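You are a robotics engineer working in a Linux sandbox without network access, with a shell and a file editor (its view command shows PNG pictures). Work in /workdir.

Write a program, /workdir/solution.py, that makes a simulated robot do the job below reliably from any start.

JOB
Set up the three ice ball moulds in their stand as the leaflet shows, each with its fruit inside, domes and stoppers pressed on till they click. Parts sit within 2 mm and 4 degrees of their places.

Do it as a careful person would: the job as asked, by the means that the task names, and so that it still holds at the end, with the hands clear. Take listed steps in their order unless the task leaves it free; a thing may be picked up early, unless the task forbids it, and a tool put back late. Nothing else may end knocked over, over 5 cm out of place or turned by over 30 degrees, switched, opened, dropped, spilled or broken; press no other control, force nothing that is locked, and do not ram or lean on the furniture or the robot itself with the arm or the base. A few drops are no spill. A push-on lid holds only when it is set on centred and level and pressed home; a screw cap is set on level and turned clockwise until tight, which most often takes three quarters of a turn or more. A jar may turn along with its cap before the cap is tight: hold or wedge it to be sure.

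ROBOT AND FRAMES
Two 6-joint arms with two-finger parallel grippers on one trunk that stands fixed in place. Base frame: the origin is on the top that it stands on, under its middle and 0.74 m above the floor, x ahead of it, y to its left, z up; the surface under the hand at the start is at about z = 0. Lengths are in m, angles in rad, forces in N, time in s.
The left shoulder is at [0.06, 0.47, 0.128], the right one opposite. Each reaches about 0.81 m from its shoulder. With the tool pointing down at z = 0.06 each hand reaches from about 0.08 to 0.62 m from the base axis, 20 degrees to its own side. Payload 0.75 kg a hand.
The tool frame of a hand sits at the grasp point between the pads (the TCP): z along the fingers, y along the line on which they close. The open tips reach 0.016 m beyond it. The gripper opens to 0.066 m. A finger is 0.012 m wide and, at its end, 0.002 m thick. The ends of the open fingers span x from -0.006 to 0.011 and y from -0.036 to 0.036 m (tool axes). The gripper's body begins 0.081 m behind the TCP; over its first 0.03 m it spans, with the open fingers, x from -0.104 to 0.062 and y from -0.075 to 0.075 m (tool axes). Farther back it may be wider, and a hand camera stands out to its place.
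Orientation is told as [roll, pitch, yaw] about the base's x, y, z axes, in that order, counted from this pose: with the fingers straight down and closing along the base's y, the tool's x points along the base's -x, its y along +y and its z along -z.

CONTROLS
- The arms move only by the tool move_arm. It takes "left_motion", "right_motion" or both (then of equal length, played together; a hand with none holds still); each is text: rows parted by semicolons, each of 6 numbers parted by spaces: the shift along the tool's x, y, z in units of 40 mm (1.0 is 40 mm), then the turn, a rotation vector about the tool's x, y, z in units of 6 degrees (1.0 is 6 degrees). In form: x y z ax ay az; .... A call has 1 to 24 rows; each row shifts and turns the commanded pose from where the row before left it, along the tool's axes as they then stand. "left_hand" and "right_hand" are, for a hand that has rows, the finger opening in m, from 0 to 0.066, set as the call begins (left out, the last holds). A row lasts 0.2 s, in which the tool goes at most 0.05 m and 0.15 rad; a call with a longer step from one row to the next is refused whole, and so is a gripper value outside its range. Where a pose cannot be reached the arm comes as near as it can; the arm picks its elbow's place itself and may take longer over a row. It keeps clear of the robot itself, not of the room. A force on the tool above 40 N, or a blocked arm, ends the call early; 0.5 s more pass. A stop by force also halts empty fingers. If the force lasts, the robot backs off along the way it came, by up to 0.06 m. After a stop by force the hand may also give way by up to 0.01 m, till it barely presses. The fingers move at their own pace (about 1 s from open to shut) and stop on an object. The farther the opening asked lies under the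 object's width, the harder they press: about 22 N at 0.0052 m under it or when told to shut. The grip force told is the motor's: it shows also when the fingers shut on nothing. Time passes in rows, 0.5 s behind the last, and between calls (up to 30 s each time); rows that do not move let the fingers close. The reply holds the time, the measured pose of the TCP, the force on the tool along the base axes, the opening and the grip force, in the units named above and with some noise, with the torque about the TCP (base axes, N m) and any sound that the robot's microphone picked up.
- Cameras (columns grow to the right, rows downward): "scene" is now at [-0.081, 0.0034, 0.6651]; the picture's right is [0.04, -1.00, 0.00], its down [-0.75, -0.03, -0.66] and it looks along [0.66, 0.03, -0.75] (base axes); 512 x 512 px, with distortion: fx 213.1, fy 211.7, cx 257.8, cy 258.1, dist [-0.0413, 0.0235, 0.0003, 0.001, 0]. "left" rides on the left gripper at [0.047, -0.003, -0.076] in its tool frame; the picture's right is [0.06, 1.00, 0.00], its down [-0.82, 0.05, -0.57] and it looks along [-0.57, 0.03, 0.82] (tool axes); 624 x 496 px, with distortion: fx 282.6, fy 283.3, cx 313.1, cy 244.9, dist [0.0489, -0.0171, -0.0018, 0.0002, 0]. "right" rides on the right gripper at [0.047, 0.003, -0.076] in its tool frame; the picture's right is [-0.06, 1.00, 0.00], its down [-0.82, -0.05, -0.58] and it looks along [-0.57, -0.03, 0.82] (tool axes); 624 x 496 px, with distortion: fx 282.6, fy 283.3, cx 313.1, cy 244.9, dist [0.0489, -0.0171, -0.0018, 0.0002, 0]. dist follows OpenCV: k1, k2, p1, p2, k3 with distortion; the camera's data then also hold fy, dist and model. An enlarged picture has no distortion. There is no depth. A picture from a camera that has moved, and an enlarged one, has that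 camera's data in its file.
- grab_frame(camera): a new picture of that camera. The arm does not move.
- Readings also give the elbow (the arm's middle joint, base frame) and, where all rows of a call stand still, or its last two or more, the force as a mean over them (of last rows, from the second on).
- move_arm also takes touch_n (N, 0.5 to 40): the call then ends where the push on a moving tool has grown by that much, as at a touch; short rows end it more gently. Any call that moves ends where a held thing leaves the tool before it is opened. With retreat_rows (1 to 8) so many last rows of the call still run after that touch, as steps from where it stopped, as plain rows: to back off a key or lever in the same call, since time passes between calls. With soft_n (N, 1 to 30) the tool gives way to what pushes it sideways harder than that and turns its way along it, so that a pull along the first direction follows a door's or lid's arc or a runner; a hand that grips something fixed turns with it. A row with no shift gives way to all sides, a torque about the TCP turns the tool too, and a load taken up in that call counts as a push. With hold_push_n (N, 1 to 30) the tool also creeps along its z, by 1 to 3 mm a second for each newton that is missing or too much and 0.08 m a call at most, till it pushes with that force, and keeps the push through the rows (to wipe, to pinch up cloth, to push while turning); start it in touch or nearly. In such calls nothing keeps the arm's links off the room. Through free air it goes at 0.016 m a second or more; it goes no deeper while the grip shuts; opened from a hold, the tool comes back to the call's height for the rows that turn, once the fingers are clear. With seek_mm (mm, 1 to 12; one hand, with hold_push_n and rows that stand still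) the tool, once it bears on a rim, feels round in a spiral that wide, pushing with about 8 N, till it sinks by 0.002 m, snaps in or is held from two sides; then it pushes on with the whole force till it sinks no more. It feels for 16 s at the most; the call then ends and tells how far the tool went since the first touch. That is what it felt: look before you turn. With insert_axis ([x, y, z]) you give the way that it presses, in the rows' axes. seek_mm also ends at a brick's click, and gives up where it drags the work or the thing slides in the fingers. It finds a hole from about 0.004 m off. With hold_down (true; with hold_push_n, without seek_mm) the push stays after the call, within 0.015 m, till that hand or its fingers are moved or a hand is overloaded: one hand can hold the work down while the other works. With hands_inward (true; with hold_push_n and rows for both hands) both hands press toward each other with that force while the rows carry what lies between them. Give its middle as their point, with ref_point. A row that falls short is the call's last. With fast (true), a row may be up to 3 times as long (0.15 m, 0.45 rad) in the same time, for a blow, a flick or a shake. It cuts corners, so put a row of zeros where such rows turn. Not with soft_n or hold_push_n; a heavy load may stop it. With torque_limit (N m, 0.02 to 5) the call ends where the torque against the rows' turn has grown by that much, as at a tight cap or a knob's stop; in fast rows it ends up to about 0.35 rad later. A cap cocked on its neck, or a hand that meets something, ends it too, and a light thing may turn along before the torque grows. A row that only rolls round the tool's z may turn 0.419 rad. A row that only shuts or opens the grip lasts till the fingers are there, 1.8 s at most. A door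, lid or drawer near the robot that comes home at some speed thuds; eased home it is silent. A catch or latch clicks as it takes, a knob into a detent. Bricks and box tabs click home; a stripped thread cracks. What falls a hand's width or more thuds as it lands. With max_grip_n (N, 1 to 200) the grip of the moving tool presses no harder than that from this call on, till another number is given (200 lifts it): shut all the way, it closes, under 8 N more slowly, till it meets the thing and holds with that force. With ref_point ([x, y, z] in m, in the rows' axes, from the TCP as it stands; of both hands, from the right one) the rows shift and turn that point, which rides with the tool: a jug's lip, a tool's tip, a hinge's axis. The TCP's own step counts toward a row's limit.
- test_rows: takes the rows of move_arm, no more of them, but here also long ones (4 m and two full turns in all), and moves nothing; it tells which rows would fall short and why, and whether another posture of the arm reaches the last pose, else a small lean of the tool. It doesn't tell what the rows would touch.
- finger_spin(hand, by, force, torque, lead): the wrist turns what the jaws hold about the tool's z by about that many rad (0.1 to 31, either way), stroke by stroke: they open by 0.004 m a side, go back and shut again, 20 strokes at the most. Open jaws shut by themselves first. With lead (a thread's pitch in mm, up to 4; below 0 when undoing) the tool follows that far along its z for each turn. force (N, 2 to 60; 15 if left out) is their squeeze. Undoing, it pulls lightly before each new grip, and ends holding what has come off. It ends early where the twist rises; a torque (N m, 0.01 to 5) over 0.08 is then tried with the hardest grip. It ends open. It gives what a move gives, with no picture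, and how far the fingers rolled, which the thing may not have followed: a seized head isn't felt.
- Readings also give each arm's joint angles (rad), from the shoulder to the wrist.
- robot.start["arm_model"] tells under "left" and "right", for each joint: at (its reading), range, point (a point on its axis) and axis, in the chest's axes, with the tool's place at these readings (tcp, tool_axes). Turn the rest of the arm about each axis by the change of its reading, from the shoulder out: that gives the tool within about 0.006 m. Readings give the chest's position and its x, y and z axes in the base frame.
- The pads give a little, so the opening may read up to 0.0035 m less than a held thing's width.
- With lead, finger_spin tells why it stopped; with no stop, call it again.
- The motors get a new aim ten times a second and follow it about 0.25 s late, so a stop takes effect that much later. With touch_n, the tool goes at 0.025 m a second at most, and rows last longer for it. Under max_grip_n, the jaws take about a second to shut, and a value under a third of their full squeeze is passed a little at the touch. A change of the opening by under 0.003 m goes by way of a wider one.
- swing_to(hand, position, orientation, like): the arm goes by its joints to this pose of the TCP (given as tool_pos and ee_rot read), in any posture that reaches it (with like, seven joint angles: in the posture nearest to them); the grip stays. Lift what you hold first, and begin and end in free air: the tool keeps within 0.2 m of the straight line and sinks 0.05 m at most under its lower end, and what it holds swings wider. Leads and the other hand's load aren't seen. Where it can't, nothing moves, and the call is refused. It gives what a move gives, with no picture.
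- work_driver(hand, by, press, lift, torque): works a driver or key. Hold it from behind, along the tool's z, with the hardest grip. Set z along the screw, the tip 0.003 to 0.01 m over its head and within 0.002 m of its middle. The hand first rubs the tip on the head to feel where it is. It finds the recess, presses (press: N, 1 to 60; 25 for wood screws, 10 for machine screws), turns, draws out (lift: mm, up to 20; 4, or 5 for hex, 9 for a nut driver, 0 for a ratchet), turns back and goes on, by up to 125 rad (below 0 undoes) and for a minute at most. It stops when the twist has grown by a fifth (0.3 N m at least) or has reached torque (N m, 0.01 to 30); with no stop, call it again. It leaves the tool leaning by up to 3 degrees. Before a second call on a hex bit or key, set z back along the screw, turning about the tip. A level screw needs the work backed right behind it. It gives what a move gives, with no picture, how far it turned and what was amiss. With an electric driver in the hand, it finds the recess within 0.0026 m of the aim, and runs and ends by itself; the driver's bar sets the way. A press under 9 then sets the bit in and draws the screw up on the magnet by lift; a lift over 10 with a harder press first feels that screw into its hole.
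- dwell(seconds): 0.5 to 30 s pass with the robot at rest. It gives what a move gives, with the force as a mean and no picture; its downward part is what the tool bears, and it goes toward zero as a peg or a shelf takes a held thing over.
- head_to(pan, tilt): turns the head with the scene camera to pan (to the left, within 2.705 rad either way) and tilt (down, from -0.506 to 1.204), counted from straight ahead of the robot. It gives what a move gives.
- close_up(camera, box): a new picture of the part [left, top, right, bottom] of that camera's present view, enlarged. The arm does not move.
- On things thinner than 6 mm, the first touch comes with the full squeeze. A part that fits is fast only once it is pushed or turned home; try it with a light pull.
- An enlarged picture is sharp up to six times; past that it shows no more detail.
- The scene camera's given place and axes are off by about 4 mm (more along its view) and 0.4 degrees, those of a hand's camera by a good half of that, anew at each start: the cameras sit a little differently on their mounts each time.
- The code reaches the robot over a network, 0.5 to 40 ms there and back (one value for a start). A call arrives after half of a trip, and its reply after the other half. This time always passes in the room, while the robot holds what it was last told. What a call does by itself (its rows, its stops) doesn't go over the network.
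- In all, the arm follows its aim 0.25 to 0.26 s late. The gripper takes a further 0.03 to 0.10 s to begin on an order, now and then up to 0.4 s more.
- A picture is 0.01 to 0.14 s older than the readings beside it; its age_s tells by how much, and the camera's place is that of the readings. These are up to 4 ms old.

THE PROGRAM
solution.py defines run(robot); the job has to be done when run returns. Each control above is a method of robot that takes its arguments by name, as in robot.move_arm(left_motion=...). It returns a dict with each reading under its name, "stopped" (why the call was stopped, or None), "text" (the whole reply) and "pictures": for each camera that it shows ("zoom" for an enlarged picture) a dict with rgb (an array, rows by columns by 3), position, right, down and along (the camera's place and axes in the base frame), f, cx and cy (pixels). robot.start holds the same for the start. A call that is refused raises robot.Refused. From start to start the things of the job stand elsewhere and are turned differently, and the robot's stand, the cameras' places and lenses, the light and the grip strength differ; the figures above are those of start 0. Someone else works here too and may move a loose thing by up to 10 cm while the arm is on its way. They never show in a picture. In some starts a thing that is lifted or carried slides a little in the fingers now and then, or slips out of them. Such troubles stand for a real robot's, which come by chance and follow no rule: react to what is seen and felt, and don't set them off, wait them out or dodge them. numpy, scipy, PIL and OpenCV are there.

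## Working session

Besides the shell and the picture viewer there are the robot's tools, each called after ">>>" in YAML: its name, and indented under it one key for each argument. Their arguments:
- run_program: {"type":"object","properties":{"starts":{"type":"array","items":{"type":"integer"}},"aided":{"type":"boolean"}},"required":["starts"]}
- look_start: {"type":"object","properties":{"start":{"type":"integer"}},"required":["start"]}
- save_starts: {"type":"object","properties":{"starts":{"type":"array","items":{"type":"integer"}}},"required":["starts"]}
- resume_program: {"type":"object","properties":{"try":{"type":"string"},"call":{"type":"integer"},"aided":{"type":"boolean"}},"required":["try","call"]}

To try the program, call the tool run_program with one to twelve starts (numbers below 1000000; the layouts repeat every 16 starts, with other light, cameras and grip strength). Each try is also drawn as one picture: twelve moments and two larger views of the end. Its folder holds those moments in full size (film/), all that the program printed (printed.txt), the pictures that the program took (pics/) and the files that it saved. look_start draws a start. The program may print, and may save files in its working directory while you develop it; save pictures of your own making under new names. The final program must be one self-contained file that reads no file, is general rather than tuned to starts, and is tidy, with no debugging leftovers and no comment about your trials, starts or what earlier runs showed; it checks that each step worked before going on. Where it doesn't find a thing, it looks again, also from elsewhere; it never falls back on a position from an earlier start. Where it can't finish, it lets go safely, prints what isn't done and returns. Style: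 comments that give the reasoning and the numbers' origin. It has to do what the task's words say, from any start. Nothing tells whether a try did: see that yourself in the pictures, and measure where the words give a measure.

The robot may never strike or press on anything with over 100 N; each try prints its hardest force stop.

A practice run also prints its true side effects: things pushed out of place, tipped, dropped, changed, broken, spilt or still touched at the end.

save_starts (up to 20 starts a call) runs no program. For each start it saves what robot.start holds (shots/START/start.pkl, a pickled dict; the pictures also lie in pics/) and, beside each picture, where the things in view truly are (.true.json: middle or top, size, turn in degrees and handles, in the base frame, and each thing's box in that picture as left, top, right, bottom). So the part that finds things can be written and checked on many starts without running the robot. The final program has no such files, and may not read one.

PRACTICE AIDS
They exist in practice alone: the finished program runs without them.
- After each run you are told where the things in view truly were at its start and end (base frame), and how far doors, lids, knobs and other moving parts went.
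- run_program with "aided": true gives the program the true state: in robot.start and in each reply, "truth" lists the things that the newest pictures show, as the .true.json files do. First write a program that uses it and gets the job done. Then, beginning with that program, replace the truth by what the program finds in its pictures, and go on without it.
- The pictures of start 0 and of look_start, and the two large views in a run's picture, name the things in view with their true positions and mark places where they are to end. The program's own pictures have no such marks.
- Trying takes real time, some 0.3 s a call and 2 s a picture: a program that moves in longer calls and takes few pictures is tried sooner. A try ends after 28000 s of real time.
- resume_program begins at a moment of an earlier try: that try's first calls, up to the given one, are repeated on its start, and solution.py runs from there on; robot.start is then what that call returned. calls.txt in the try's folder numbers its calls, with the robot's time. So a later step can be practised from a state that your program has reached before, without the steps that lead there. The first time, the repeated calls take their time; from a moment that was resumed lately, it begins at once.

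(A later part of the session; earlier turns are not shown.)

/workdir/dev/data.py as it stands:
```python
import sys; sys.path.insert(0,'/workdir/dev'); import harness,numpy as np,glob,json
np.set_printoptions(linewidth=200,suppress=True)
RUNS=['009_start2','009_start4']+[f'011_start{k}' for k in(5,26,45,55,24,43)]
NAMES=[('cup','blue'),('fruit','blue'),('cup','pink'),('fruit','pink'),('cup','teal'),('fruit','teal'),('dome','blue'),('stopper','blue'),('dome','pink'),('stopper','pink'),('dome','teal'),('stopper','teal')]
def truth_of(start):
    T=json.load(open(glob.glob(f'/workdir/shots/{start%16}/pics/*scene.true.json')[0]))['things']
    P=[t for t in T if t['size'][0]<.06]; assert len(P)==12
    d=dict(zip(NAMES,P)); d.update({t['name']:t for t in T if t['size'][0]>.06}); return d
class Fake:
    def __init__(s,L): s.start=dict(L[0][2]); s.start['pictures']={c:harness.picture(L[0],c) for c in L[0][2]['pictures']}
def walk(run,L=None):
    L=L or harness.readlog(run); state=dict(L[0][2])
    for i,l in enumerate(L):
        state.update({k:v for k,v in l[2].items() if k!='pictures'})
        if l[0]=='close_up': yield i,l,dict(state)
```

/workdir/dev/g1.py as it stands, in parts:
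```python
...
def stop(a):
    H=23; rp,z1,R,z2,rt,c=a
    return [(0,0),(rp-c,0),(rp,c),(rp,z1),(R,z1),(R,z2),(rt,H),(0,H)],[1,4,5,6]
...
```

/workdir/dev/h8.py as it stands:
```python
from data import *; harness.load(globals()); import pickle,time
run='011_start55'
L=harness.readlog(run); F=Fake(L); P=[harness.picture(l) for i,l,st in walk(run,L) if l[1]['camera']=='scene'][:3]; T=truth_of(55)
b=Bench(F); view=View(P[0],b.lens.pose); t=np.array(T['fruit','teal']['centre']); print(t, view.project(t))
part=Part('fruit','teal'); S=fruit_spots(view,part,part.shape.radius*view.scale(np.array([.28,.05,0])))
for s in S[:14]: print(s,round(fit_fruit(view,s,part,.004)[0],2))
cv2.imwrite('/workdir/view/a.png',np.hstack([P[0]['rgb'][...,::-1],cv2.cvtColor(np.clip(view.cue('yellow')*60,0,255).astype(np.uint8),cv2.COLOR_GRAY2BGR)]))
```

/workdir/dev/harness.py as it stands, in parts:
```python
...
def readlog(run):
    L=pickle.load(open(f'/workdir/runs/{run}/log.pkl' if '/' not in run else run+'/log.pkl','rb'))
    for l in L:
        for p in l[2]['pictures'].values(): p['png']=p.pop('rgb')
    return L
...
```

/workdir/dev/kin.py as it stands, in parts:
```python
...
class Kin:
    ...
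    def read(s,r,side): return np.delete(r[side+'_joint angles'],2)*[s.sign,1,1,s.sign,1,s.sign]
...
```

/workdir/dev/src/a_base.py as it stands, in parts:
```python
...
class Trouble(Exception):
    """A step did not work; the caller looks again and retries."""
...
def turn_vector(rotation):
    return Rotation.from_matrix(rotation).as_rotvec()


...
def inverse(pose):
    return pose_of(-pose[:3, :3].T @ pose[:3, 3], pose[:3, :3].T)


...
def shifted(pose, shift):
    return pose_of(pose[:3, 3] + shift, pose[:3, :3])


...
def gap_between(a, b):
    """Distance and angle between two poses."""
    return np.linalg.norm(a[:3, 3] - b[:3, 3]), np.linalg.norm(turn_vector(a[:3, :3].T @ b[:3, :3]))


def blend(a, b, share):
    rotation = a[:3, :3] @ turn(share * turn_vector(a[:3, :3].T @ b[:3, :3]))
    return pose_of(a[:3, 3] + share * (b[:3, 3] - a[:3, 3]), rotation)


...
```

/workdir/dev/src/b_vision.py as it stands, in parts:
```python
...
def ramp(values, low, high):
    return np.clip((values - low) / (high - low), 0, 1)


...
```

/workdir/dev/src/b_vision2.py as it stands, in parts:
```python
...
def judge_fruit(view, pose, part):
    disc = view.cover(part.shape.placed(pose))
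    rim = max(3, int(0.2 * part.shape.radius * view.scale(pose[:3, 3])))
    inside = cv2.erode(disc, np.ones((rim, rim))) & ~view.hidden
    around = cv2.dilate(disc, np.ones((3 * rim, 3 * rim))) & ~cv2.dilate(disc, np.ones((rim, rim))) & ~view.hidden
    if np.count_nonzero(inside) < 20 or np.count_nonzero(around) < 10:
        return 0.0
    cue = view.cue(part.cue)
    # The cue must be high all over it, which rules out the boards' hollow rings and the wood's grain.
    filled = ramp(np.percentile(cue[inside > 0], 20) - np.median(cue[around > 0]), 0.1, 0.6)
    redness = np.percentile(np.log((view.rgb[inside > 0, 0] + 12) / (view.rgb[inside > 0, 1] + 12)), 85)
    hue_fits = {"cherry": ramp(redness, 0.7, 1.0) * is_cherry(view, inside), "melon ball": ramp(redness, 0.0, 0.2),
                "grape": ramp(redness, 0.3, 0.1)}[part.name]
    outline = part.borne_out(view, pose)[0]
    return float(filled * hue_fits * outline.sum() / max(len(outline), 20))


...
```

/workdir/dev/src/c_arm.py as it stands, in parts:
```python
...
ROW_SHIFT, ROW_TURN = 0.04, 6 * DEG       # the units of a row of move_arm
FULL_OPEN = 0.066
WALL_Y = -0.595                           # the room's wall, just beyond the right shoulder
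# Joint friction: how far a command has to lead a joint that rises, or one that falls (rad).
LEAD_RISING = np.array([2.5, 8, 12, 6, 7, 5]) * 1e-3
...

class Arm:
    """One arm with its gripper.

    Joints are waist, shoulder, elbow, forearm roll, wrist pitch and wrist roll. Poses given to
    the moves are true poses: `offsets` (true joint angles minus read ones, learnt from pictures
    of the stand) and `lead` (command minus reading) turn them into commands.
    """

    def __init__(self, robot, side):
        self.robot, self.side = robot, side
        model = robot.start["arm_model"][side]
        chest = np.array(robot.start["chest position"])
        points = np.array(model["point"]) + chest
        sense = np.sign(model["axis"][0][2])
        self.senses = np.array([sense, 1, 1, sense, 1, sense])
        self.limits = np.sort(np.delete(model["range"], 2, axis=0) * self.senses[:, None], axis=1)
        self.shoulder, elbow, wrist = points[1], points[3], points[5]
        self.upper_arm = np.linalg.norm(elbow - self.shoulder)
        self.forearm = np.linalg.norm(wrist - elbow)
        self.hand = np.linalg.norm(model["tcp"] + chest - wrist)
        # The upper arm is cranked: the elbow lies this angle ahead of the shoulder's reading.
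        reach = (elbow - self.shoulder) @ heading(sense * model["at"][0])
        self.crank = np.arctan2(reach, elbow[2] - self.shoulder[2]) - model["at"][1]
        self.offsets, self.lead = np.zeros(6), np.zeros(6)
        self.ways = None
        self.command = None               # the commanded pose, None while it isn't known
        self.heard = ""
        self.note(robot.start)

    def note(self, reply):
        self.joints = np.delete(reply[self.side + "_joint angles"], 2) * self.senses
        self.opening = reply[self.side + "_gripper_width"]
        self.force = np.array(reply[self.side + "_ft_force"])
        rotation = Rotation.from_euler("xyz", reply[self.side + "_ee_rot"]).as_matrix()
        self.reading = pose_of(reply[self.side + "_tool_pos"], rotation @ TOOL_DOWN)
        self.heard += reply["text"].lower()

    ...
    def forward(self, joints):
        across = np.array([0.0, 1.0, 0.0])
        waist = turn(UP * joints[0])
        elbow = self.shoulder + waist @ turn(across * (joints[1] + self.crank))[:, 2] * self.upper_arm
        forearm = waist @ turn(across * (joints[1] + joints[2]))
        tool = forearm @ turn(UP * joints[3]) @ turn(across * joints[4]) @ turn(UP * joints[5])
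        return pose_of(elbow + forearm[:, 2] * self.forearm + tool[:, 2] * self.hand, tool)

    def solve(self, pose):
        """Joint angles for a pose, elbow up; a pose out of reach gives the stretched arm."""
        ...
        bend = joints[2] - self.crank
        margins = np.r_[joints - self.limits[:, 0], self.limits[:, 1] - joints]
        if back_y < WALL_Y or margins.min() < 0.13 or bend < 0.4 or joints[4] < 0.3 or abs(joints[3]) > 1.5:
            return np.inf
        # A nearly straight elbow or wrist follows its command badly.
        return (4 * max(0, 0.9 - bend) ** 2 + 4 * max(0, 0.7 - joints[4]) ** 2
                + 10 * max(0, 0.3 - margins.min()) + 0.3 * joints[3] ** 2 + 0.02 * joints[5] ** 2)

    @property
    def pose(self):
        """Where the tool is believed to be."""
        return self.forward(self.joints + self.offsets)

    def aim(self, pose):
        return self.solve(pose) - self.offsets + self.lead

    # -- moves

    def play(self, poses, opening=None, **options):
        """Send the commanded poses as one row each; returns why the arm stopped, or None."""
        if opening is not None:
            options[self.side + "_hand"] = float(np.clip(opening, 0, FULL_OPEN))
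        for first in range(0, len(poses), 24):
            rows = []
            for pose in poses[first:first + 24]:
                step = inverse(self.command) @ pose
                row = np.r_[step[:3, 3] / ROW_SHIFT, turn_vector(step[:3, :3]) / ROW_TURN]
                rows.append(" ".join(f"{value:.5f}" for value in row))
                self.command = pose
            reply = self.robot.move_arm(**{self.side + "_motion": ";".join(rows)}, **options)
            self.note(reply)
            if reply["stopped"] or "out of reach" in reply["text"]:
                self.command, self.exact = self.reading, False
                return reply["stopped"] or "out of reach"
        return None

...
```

View /workdir/view/a.png

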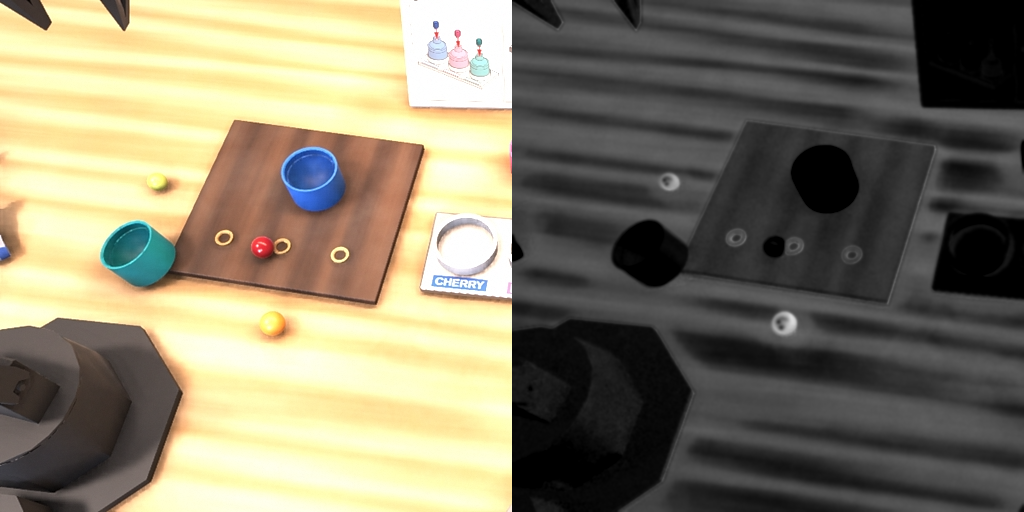

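```bash
cd /workdir/dev; python3 - <<'E'
p='src/b_vision2.py'; s=open(p).read()
s=s.replace('''    # The cue must be high all over it, which rules out the boards' hollow rings and the wood's grain.
    filled = ramp(np.percentile(cue[inside > 0], 20) - np.median(cue[around > 0]), 0.1, 0.6)
''','''    # Glare apart, the cue must be high all over it, which rules out the boards' hollow rings and
    # the wood's grain.
    glare = view.rgb[inside > 0, 1] > max(235, np.percentile(view.rgb[inside > 0, 1], 55))
    filled = ramp(np.percentile(cue[inside > 0][~glare], 20) - np.median(cue[around > 0]), 0.1, 0.6)
''')
open(p,'w').write(s)
E
python3 h8.py | head -4; python3 h7.py | grep -E "MISS|start"; cat /workdir/runs/011_start5/calls.txt | head -20; python3 - <<'E'
import sys; sys.path.insert(0,'/workdir/dev')
from data import *
L=harness.readlog('011_start5')
for l in L[1:12]:
    if l[0]=='move_arm': print(l[2]['text']); print([k for k in l[2]]); break
E
```

```text
[0.331 0.472 0.01 ] [162.8558461  182.17232107]
[278 323] 0.1
[162 183] 0.56
[302 217] 0.0
009_start2 [ 0.7 10.2  0. ] [2.6 2.2 4. ] [ 0.3  0.8 -1.2] 4.7 0.5
009_start4 [1.7 5.2 0. ] [4.1 1.9 4.6] [-0.2  1.4 -1. ] 5.6 0.8
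011_start5 [ 1.5 -3.8  0. ] [2.9 1.9 4.3] [-1.2  1.   2.5] 5.4 0.5
011_start26 [ 5.5 -3.1  0. ] [2.8 2.6 4.2] [ 0.9 -0.3 -1.2] 4.7 0.5
011_start45 [6.7 4.7 0. ] [3.  2.5 4.4] [ 0.9  1.3 -1. ] 4.8 0.5
011_start55 [2.2 6.9 0. ] [2.5 2.2 4.1] [-1.1 -0.1  2. ] 4.7 0.7
011_start24 [ 1.7 -0.8  0. ] [3.3 2.  4.2] [-0.8  0.4  1.6] 5.9 0.7
011_start43 [ 6.7 -7.5  0. ] [3.4 2.4 5.1] [-0.6 -1.2  0.5] 6.0 0.9
1 1.6 s swing_to
2 3.1 s swing_to
3 3.1 s close_up
4 3.1 s close_up
5 3.1 s close_up
6 3.2 s close_up
7 7.3 s move_arm
8 9.0 s move_arm
9 9.0 s close_up
10 14.3 s move_arm
11 17.1 s move_arm
12 18.8 s move_arm
13 18.8 s close_up
14 23.9 s move_arm
15 25.6 s move_arm
16 25.6 s close_up
17 31.0 s move_arm
18 32.7 s move_arm
19 32.7 s close_up
20 34.8 s move_arm
time: 7.3
left_tool_pos: [0.196, 0.2559, 0.1059]
left_ee_rot: [-0.052, 0.019, -1.894]
left_ft_force: [0.5, -0.4, -0.1]
left_moment: [0.08, 0.01, 0.04]
left_gripper_width: 0.0659
left_gripper_force: 0.0
left_joint angles: [0.991, -0.218, 0.0, 2.232, 0.017, 1.182, -0.911]
left_elbow: [0.0569, 0.4766, 0.4358]
right_tool_pos: [0.3319, -0.4225, 0.2452]
right_ee_rot: [-0.002, 0.014, 0.002]
right_ft_force: [2.3, 1.4, 0.5]
right_moment: [0.04, -0.06, -0.01]
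right_gripper_width: 0.0663
right_gripper_force: 0.1
right_joint angles: [0.173, -0.264, 0.0, 1.796, 0.0, 1.625, 0.171]
right_elbow: [0.039, -0.4761, 0.4332]
left joints allow a turn about the tool's z of: [2.094, -3.84]
chest position: [0.0, -0.0001, 0.128]
chest axes: [[1.0, 0.0, 0.0], [0.0, 1.0, 0.0], [0.0, 0.0, 1.0]]
head pan, tilt: [0.093, 1.119]
['stopped', 'text', 'time', 'left_tool_pos', 'left_ee_rot', 'left_ft_force', 'left_moment', 'left_gripper_width', 'left_gripper_force', 'left_joint angles', 'left_elbow', 'right_tool_pos', 'right_ee_rot', 'right_ft_force', 'right_moment', 'right_gripper_width', 'right_gripper_force', 'right_joint angles', 'right_elbow', "left joints allow a turn about the tool's z of", 'chest position', 'chest axes', 'head pan, tilt', 'truth', 'pictures']
```

```bash
cd /workdir/dev; python3 - <<'E'
p='src/c_arm.py'; s=open(p).read()
old=s[s.index("# Joint friction"):s.index("class Arm:")]
new='''# Joint friction and sag, from commands against readings: how far a command has to lead a joint
# whose angle rises, or one whose angle falls (rad).
LEAD_RISING = np.array([1, -3, -3, 3, 3, 3]) * 1e-3
LEAD_FALLING = np.array([-6, -34, -15, -2, -3, -7]) * 1e-3
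PLAY = np.array([12, 10, 12, 16, 16, 12]) * 1e-3     # a step back by this much crosses a gear's play


'''
s=s.replace(old,new)
s=s.replace('''    the moves are true poses: `offsets` (true joint angles minus read ones, learnt from pictures
    of the stand) and `lead` (command minus reading) turn them into commands.''','''    the moves are true poses. `offsets` (true joint angles minus read ones) and `shift`, both learnt
    from pictures of the stand, turn them into readings, and `lead` turns those into commands.''')
s=s.replace('''        self.offsets, self.lead = np.zeros(6), np.zeros(6)
        self.ways = None
        self.command = None               # the commanded pose, None while it isn't known
        self.heard = ""
        self.note(robot.start)
''','''        self.offsets, self.shift, self.lead = np.zeros(6), np.zeros(3), np.zeros(6)
        self.ways = None                  # the joints' directions in the last settling
        self.heard = ""
        self.note(robot.start)
        # Rows count from the commanded pose, which is known exactly only from a swing to a stop.
        self.command, self.exact = self.reading, False
''')
old=s[s.index("    @property\n    def pose(self):"):s.index("    # -- moves")]
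new='''    def pose_at(self, joints):
        return shifted(self.forward(joints + self.offsets), self.shift)

    def joints_for(self, pose):
        return self.solve(shifted(pose, -self.shift)) - self.offsets

    @property
    def pose(self):
        """Where the tool is believed to be."""
        return self.pose_at(self.joints)

'''
s=s.replace(old,new)
old=s[s.index("    def play(self"):]
new='''    def rows(self, poses):
        steps = [inverse(a) @ b for a, b in zip([self.command] + poses, poses)]
        rows = [np.r_[step[:3, 3] / ROW_SHIFT, turn_vector(step[:3, :3]) / ROW_TURN] for step in steps]
        return {self.side + "_motion": ";".join(" ".join(f"{value:.5f}" for value in row) for row in rows)}

    def play(self, poses, opening=None, **options):
        """Send the commanded poses as one row each; returns why the arm stopped, or None."""
        if opening is not None:
            options[self.side + "_hand"] = float(np.clip(opening, 0, FULL_OPEN))
        for first in range(0, len(poses), 24):
            batch = poses[first:first + 24]
            reply = self.robot.move_arm(**self.rows(batch), **options)
            self.note(reply)
            self.command = batch[-1]
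            if reply["stopped"] or "out of reach" in reply["text"]:
                self.command, self.exact, self.lead, self.ways = self.reading, False, np.zeros(6), None
                return reply["stopped"] or "out of reach"
        return None

    def allows(self, poses):
        """Whether the controller, which also keeps the robot off itself, would go through these poses."""
        reply = self.robot.test_rows(**self.rows([self.forward(self.joints_for(pose)) for pose in poses]))
        return not reply.get(self.side + " hand would fall short")

    def poses_along(self, commands, stride):
        """Commanded poses that pass the given joint angles, within the limits of a row."""
        poses, joints = [], self.solve(self.command)
        for command in commands:
            fine = [self.forward(q) for q in np.linspace(joints, command, 5)]
            need = max(max(shift / stride, angle / 0.135) for shift, angle in map(gap_between, fine, fine[1:]))
            count = int(np.ceil(4 * need - 1e-3))
            poses += [self.forward(q) for q in np.linspace(joints, command, count + 1)[1:]]
            joints = command
        return poses or [self.command]

    def swing(self, pose):
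        """An absolute move in free air; after it the commanded pose is known again."""
        self.lead, self.ways = (LEAD_RISING + LEAD_FALLING) / 2, None
        joints = self.joints_for(pose) + self.lead
        command = self.forward(joints)
        angles = Rotation.from_matrix(command[:3, :3] @ TOOL_DOWN).as_euler("xyz")
        reply = self.robot.swing_to(hand=self.side, position=command[:3, 3].tolist(), orientation=angles.tolist(),
                                    like=np.insert(joints * self.senses, 2, 0).tolist())
        self.note(reply)
        self.command, self.exact = (self.reading, False) if reply["stopped"] else (command, True)

    def follow(self, poses, stride=0.045, **options):
        """Pass the poses by the joints, leading each joint by its friction."""
        commands, joints, self.ways = [], self.joints, None
        for goal in map(self.joints_for, poses):
            step = goal - joints
            lead = np.where(np.abs(step) < 3e-3, self.lead, np.where(step > 0, LEAD_RISING, LEAD_FALLING))
            if np.abs(lead - self.lead).max() > 8e-3:
                commands.append(joints + lead)
            commands.append(goal + lead)
            joints, self.lead = goal, lead
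        stopped = self.play(self.poses_along(commands, stride), **options)
        if stopped:
            raise Trouble(f"the {self.side} arm was stopped on its way: {stopped}")

    def settle(self, pose, way_in, **options):
        """Come to the pose with each joint last moving as it will on the way further in.

        Friction and gear play then stand the same after every such approach and all through the
        next move, so what a picture shows here can be corrected to about a millimetre.
        """
        goal = self.joints_for(pose)
        if self.ways is None:
            self.ways = np.where(self.joints_for(shifted(pose, 0.02 * way_in)) - goal > -2e-3, 1, -1)
            self.lead = np.where(self.ways > 0, LEAD_RISING, LEAD_FALLING)
        back = self.joints_for(shifted(pose, -0.008 * way_in)) - self.ways * PLAY
        commands = [back + self.lead - self.ways * (LEAD_RISING - LEAD_FALLING), back + self.lead]
        approach = [self.forward(goal + self.lead + share * (back - goal)) for share in (0.6, 0.3, 0.1, 0, 0, 0)]
        stopped = self.play(self.poses_along(commands, 0.02) + approach, **options)
        if stopped:
            raise Trouble(f"the {self.side} arm was stopped near its goal: {stopped}")
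        self.lead = self.solve(self.command) - self.joints

    def slide(self, pose, stride=0.005, **options):
        """A short straight move that keeps the present lead; returns why it stopped, or None."""
        goal = self.forward(self.joints_for(pose) + self.lead)
        shift, angle = gap_between(self.command, goal)
        count = max(1, int(np.ceil(max(shift / stride, angle / 0.06))))
        return self.play([blend(self.command, goal, (k + 1) / count) for k in range(count)], **options)

    def grip(self, opening, **options):
        self.play([self.command], opening, **options)
'''
s=s.replace(old,new); open(p,'w').write(s)
E
grep -h -o "hand would fall short.*" -r /workdir/runs/*/printed.txt | sort | uniq -c | sort -rn | head -5; grep -n "test_rows" -r /workdir/runs/*/calls.txt | head -3; ls /workdir/runs/010_start1; head -c 2500 /workdir/runs/010_start1/printed.txt; cat h4.py | head -30
```

```text
      1 hand would fall short: row 2 (row 2: the arm is stretched; short by 0.508 m and 0.0 rad; no clear posture reaches the last pose from here) {'stopped': None, 'left hand would fall short': 'row 2 (row 2: the arm is stretched; short by 0.508 m and 0.0 rad; no clear posture reaches the last pose from here)', 'pictures': {}}
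/workdir/runs/008_start0/calls.txt:17:17 12.2 s test_rows
calls.txt
film
film.png
log.pkl
pics
printed.txt
solution.py
travel [ 0. -3.  0.  3. -8.  0.] [-2.1  0.3 -0.7]
dwell [ 0. -3. -1.  3. -6.  0.] [-2.2  0.5 -1.8]
dwell [ 0. -5. -3.  3. -6.  0.] [-2.2  0.8 -2.3]
back -1 [ -1. -30. -19.   0.  -8.  -3.] [ -3.3   6.4 -20.2]
sg 1 n 1 [ 0.  0. -3.  5.  2.  7.] [-1.4 -0.1 -0.9]
sg 1 n 3 [ 0. -5.  2.  7. -1.  2.] [-1.  -1.1 -1.3]
sg 1 n 10 [ 4. -3. -3.  3.  2.  7.] [-2.7 -1.  -2.6]
dwell [ 4. -5. -5.  3.  2.  7.] [-2.7 -0.5 -3.4]
back 1 [  2.   0. -10.   2.   9.   3.] [-1.6  0.1 -2.3]
sg -1 n 1 [ -1. -30. -26.   0.   1.  -2.] [ -3.9   7.8 -21.1]
sg -1 n 3 [  0. -33. -19.  -3.  -3.   2.] [ -3.3   7.1 -20.1]
sg -1 n 10 [ -7. -35. -17.   0.   1.  -5.] [ -0.7   7.2 -21.1]
dwell [ -7. -33. -15.   0.   1.  -5.] [ -0.6   6.5 -19.7]
step 5 [ -2. -28.  -8.   3.  -0.   0.] [ -2.5   3.4 -15.7]
step 10 [  0. -23.  -5.   1.   4.   5.] [ -1.5   1.3 -12.1]
step 15 [  1. -18.  -5.   3.   5.  -1.] [-2.   0.5 -9.8]
step 20 [  1. -13.  -2.   3.   5.   1.] [-1.3 -0.4 -6.6]
step 25 [-1. -8. -2.  4.  6. -1.] [-0.3 -0.5 -4.5]
step 30 [ 1. -5. -1.  4.  8.  4.] [-1.2 -1.6 -2.4]
step 35 [-1. -5.  1.  2.  2. -3.] [-0.3 -0.7 -2.1]
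step 40 [-2. -4. -5.  3.  4. -2.] [-0.9  0.4 -3. ]
step 35 [ -5.  -9. -12.  -2.   1.  -7.] [ 0.2  4.4 -6.8]
step 30 [ -8. -14. -13.   2.  -1. -12.] [ 0.2  6.2 -9.6]
step 25 [ -6. -19. -11.  -1.  -6. -12.] [ -0.2   6.3 -11.3]
step 20 [ -6. -24. -14.  -1.  -4.  -4.] [ -0.7   6.9 -14.1]
step 15 [ -7. -29. -16.   1.  -2.  -8.] [ -1.1   7.2 -17.2]
step 10 [ -4. -34. -17.  -4.  -2.  -7.] [ -1.6   7.6 -19.5]
step 5 [ -7. -33. -14.   3.  -3.  -7.] [ -0.9   7.2 -19.4]
step 0 [ -5. -37. -12.  -3.  -6.  -7.] [ -1.3   7.1 -20.7]
step -5 [ -3. -36. -15.  -2.  -1.  -7.] [ -1.7   6.4 -21.2]
step -10 [ -8. -36. -16.   2.  -1.  -7.] [ -0.4   7.2 -21.5]
settle [-0. -6. -5.  3.  5. -4.] [-0.8  0.6 -4.1]
settle [ 0. -5. -5.  1.  1.  4.] [-1.5  0.4 -4.1]
settle [ 1. -1. -8.  3.  2.  0.] [-2.   0.8 -2.3]
settle [ 1. -2. -1.  3. -1.  4.] [-1.8 -0.1 -1.1]
slide [  1. -10.   6.   3.  -9.  -5.] [-0.7 -0.2 -3. ]
slide [ 1. -5.  3.  3. -7. -5.] [-1.1  0.6 -2.6]
slide [ 1. -5.  2.  3. -8. -5.] [-1.3  1.  -1.8]
from data import *; harness.load(globals()); import pickle
from scipy.optimize import least_squares
from scipy.sparse import lil_matrix
V=[]
for run in RUNS:
    L=harness.readlog(run); F=Fake(L); T=truth_of(int(run.split('start')[1])); S=pose_of(np.array(T['ice mould stand']['centre'])*[1,1,0])
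    A={s:Arm(F,s) for s in('left','right')}; mount={s:inverse(A[s].reading)@camera_pose(F.start['pictures'][s]) for s in A}
    for i,l,st in walk(run,L):
        if l[3][0]=='view' and l[3][2]=='stand':
            s=l[3][1]; a=A[s]; a.note(st); v=View(harness.picture(l),a.pose@mount[s]); v.hidden|=v.cover([apply(a.pose,h) for h in finger_hulls(a.opening)],12)
            P,I,q=fit_stand(v,S,[],[.012]*3+[.06]*3,.02); V.append([v,P])
names='lx lw ll ri zi ro phx phy pza pzf ri2 cx0'.split(); x0=np.array([-37,7,28,28.9,23,32.45,47,116,10,0,29.9,0.])
def model(x,eye):
    lx,lw,ll,ri,zi,ro,phx,phy,pza,pzf,ri2,cx0=x*MM; G=[]
    for c in COLOURS:
        e=polygon_edges(rectangle(np.zeros(3),LABEL_HALF),2.2*MM,cue=c,bold=True,text=1.6*MM); e.points=e.points*[lw/.007,ll/.028,1]+[lx,SOCKETS[c][1],.0104]; G.append(e)
    e=polygon_edges(rectangle(np.zeros(3),PLATE),7*MM,cue='grey'); aw=((eye-e.points)*e.across).sum(1)<0; e.points=e.points*[phx/.047,phy/.116,1]+[cx0,0,0]; e.points[:,2]=np.where(aw,pza,pzf); G.append(e)
    for c in COLOURS:
        o=circle(40); S=SOCKETS[c]*[1,1,0]; w=(unit(eye-S-.029*o-.023*UP)*-o).sum(1)
        G.append(Edges(S+ri*o+zi*UP,np.cross(UP,o),-o,'bright').only(w>.12)); G.append(Edges(S+ro*o+.024*UP,np.cross(UP,o),o,'bright')); G.append(Edges(S+ri2*o+.024*UP,np.cross(UP,o),-o,'bright').only(w<-.1))
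    return G
x=x0.copy()
for it in range(3):
    D=[]
    for v,P in V:
        eye=apply(inverse(P),v.eye); G=model(x,eye); d=[]
        for k,e in enumerate(G):
            pts,n,f,t=locate_edges(v,P,e,4 if it==0 else 3); idx=np.array([np.argmin(np.linalg.norm(e.points-p,axis=1)) for p in pts],int)
            ok=t>.5
            if k<4:
```

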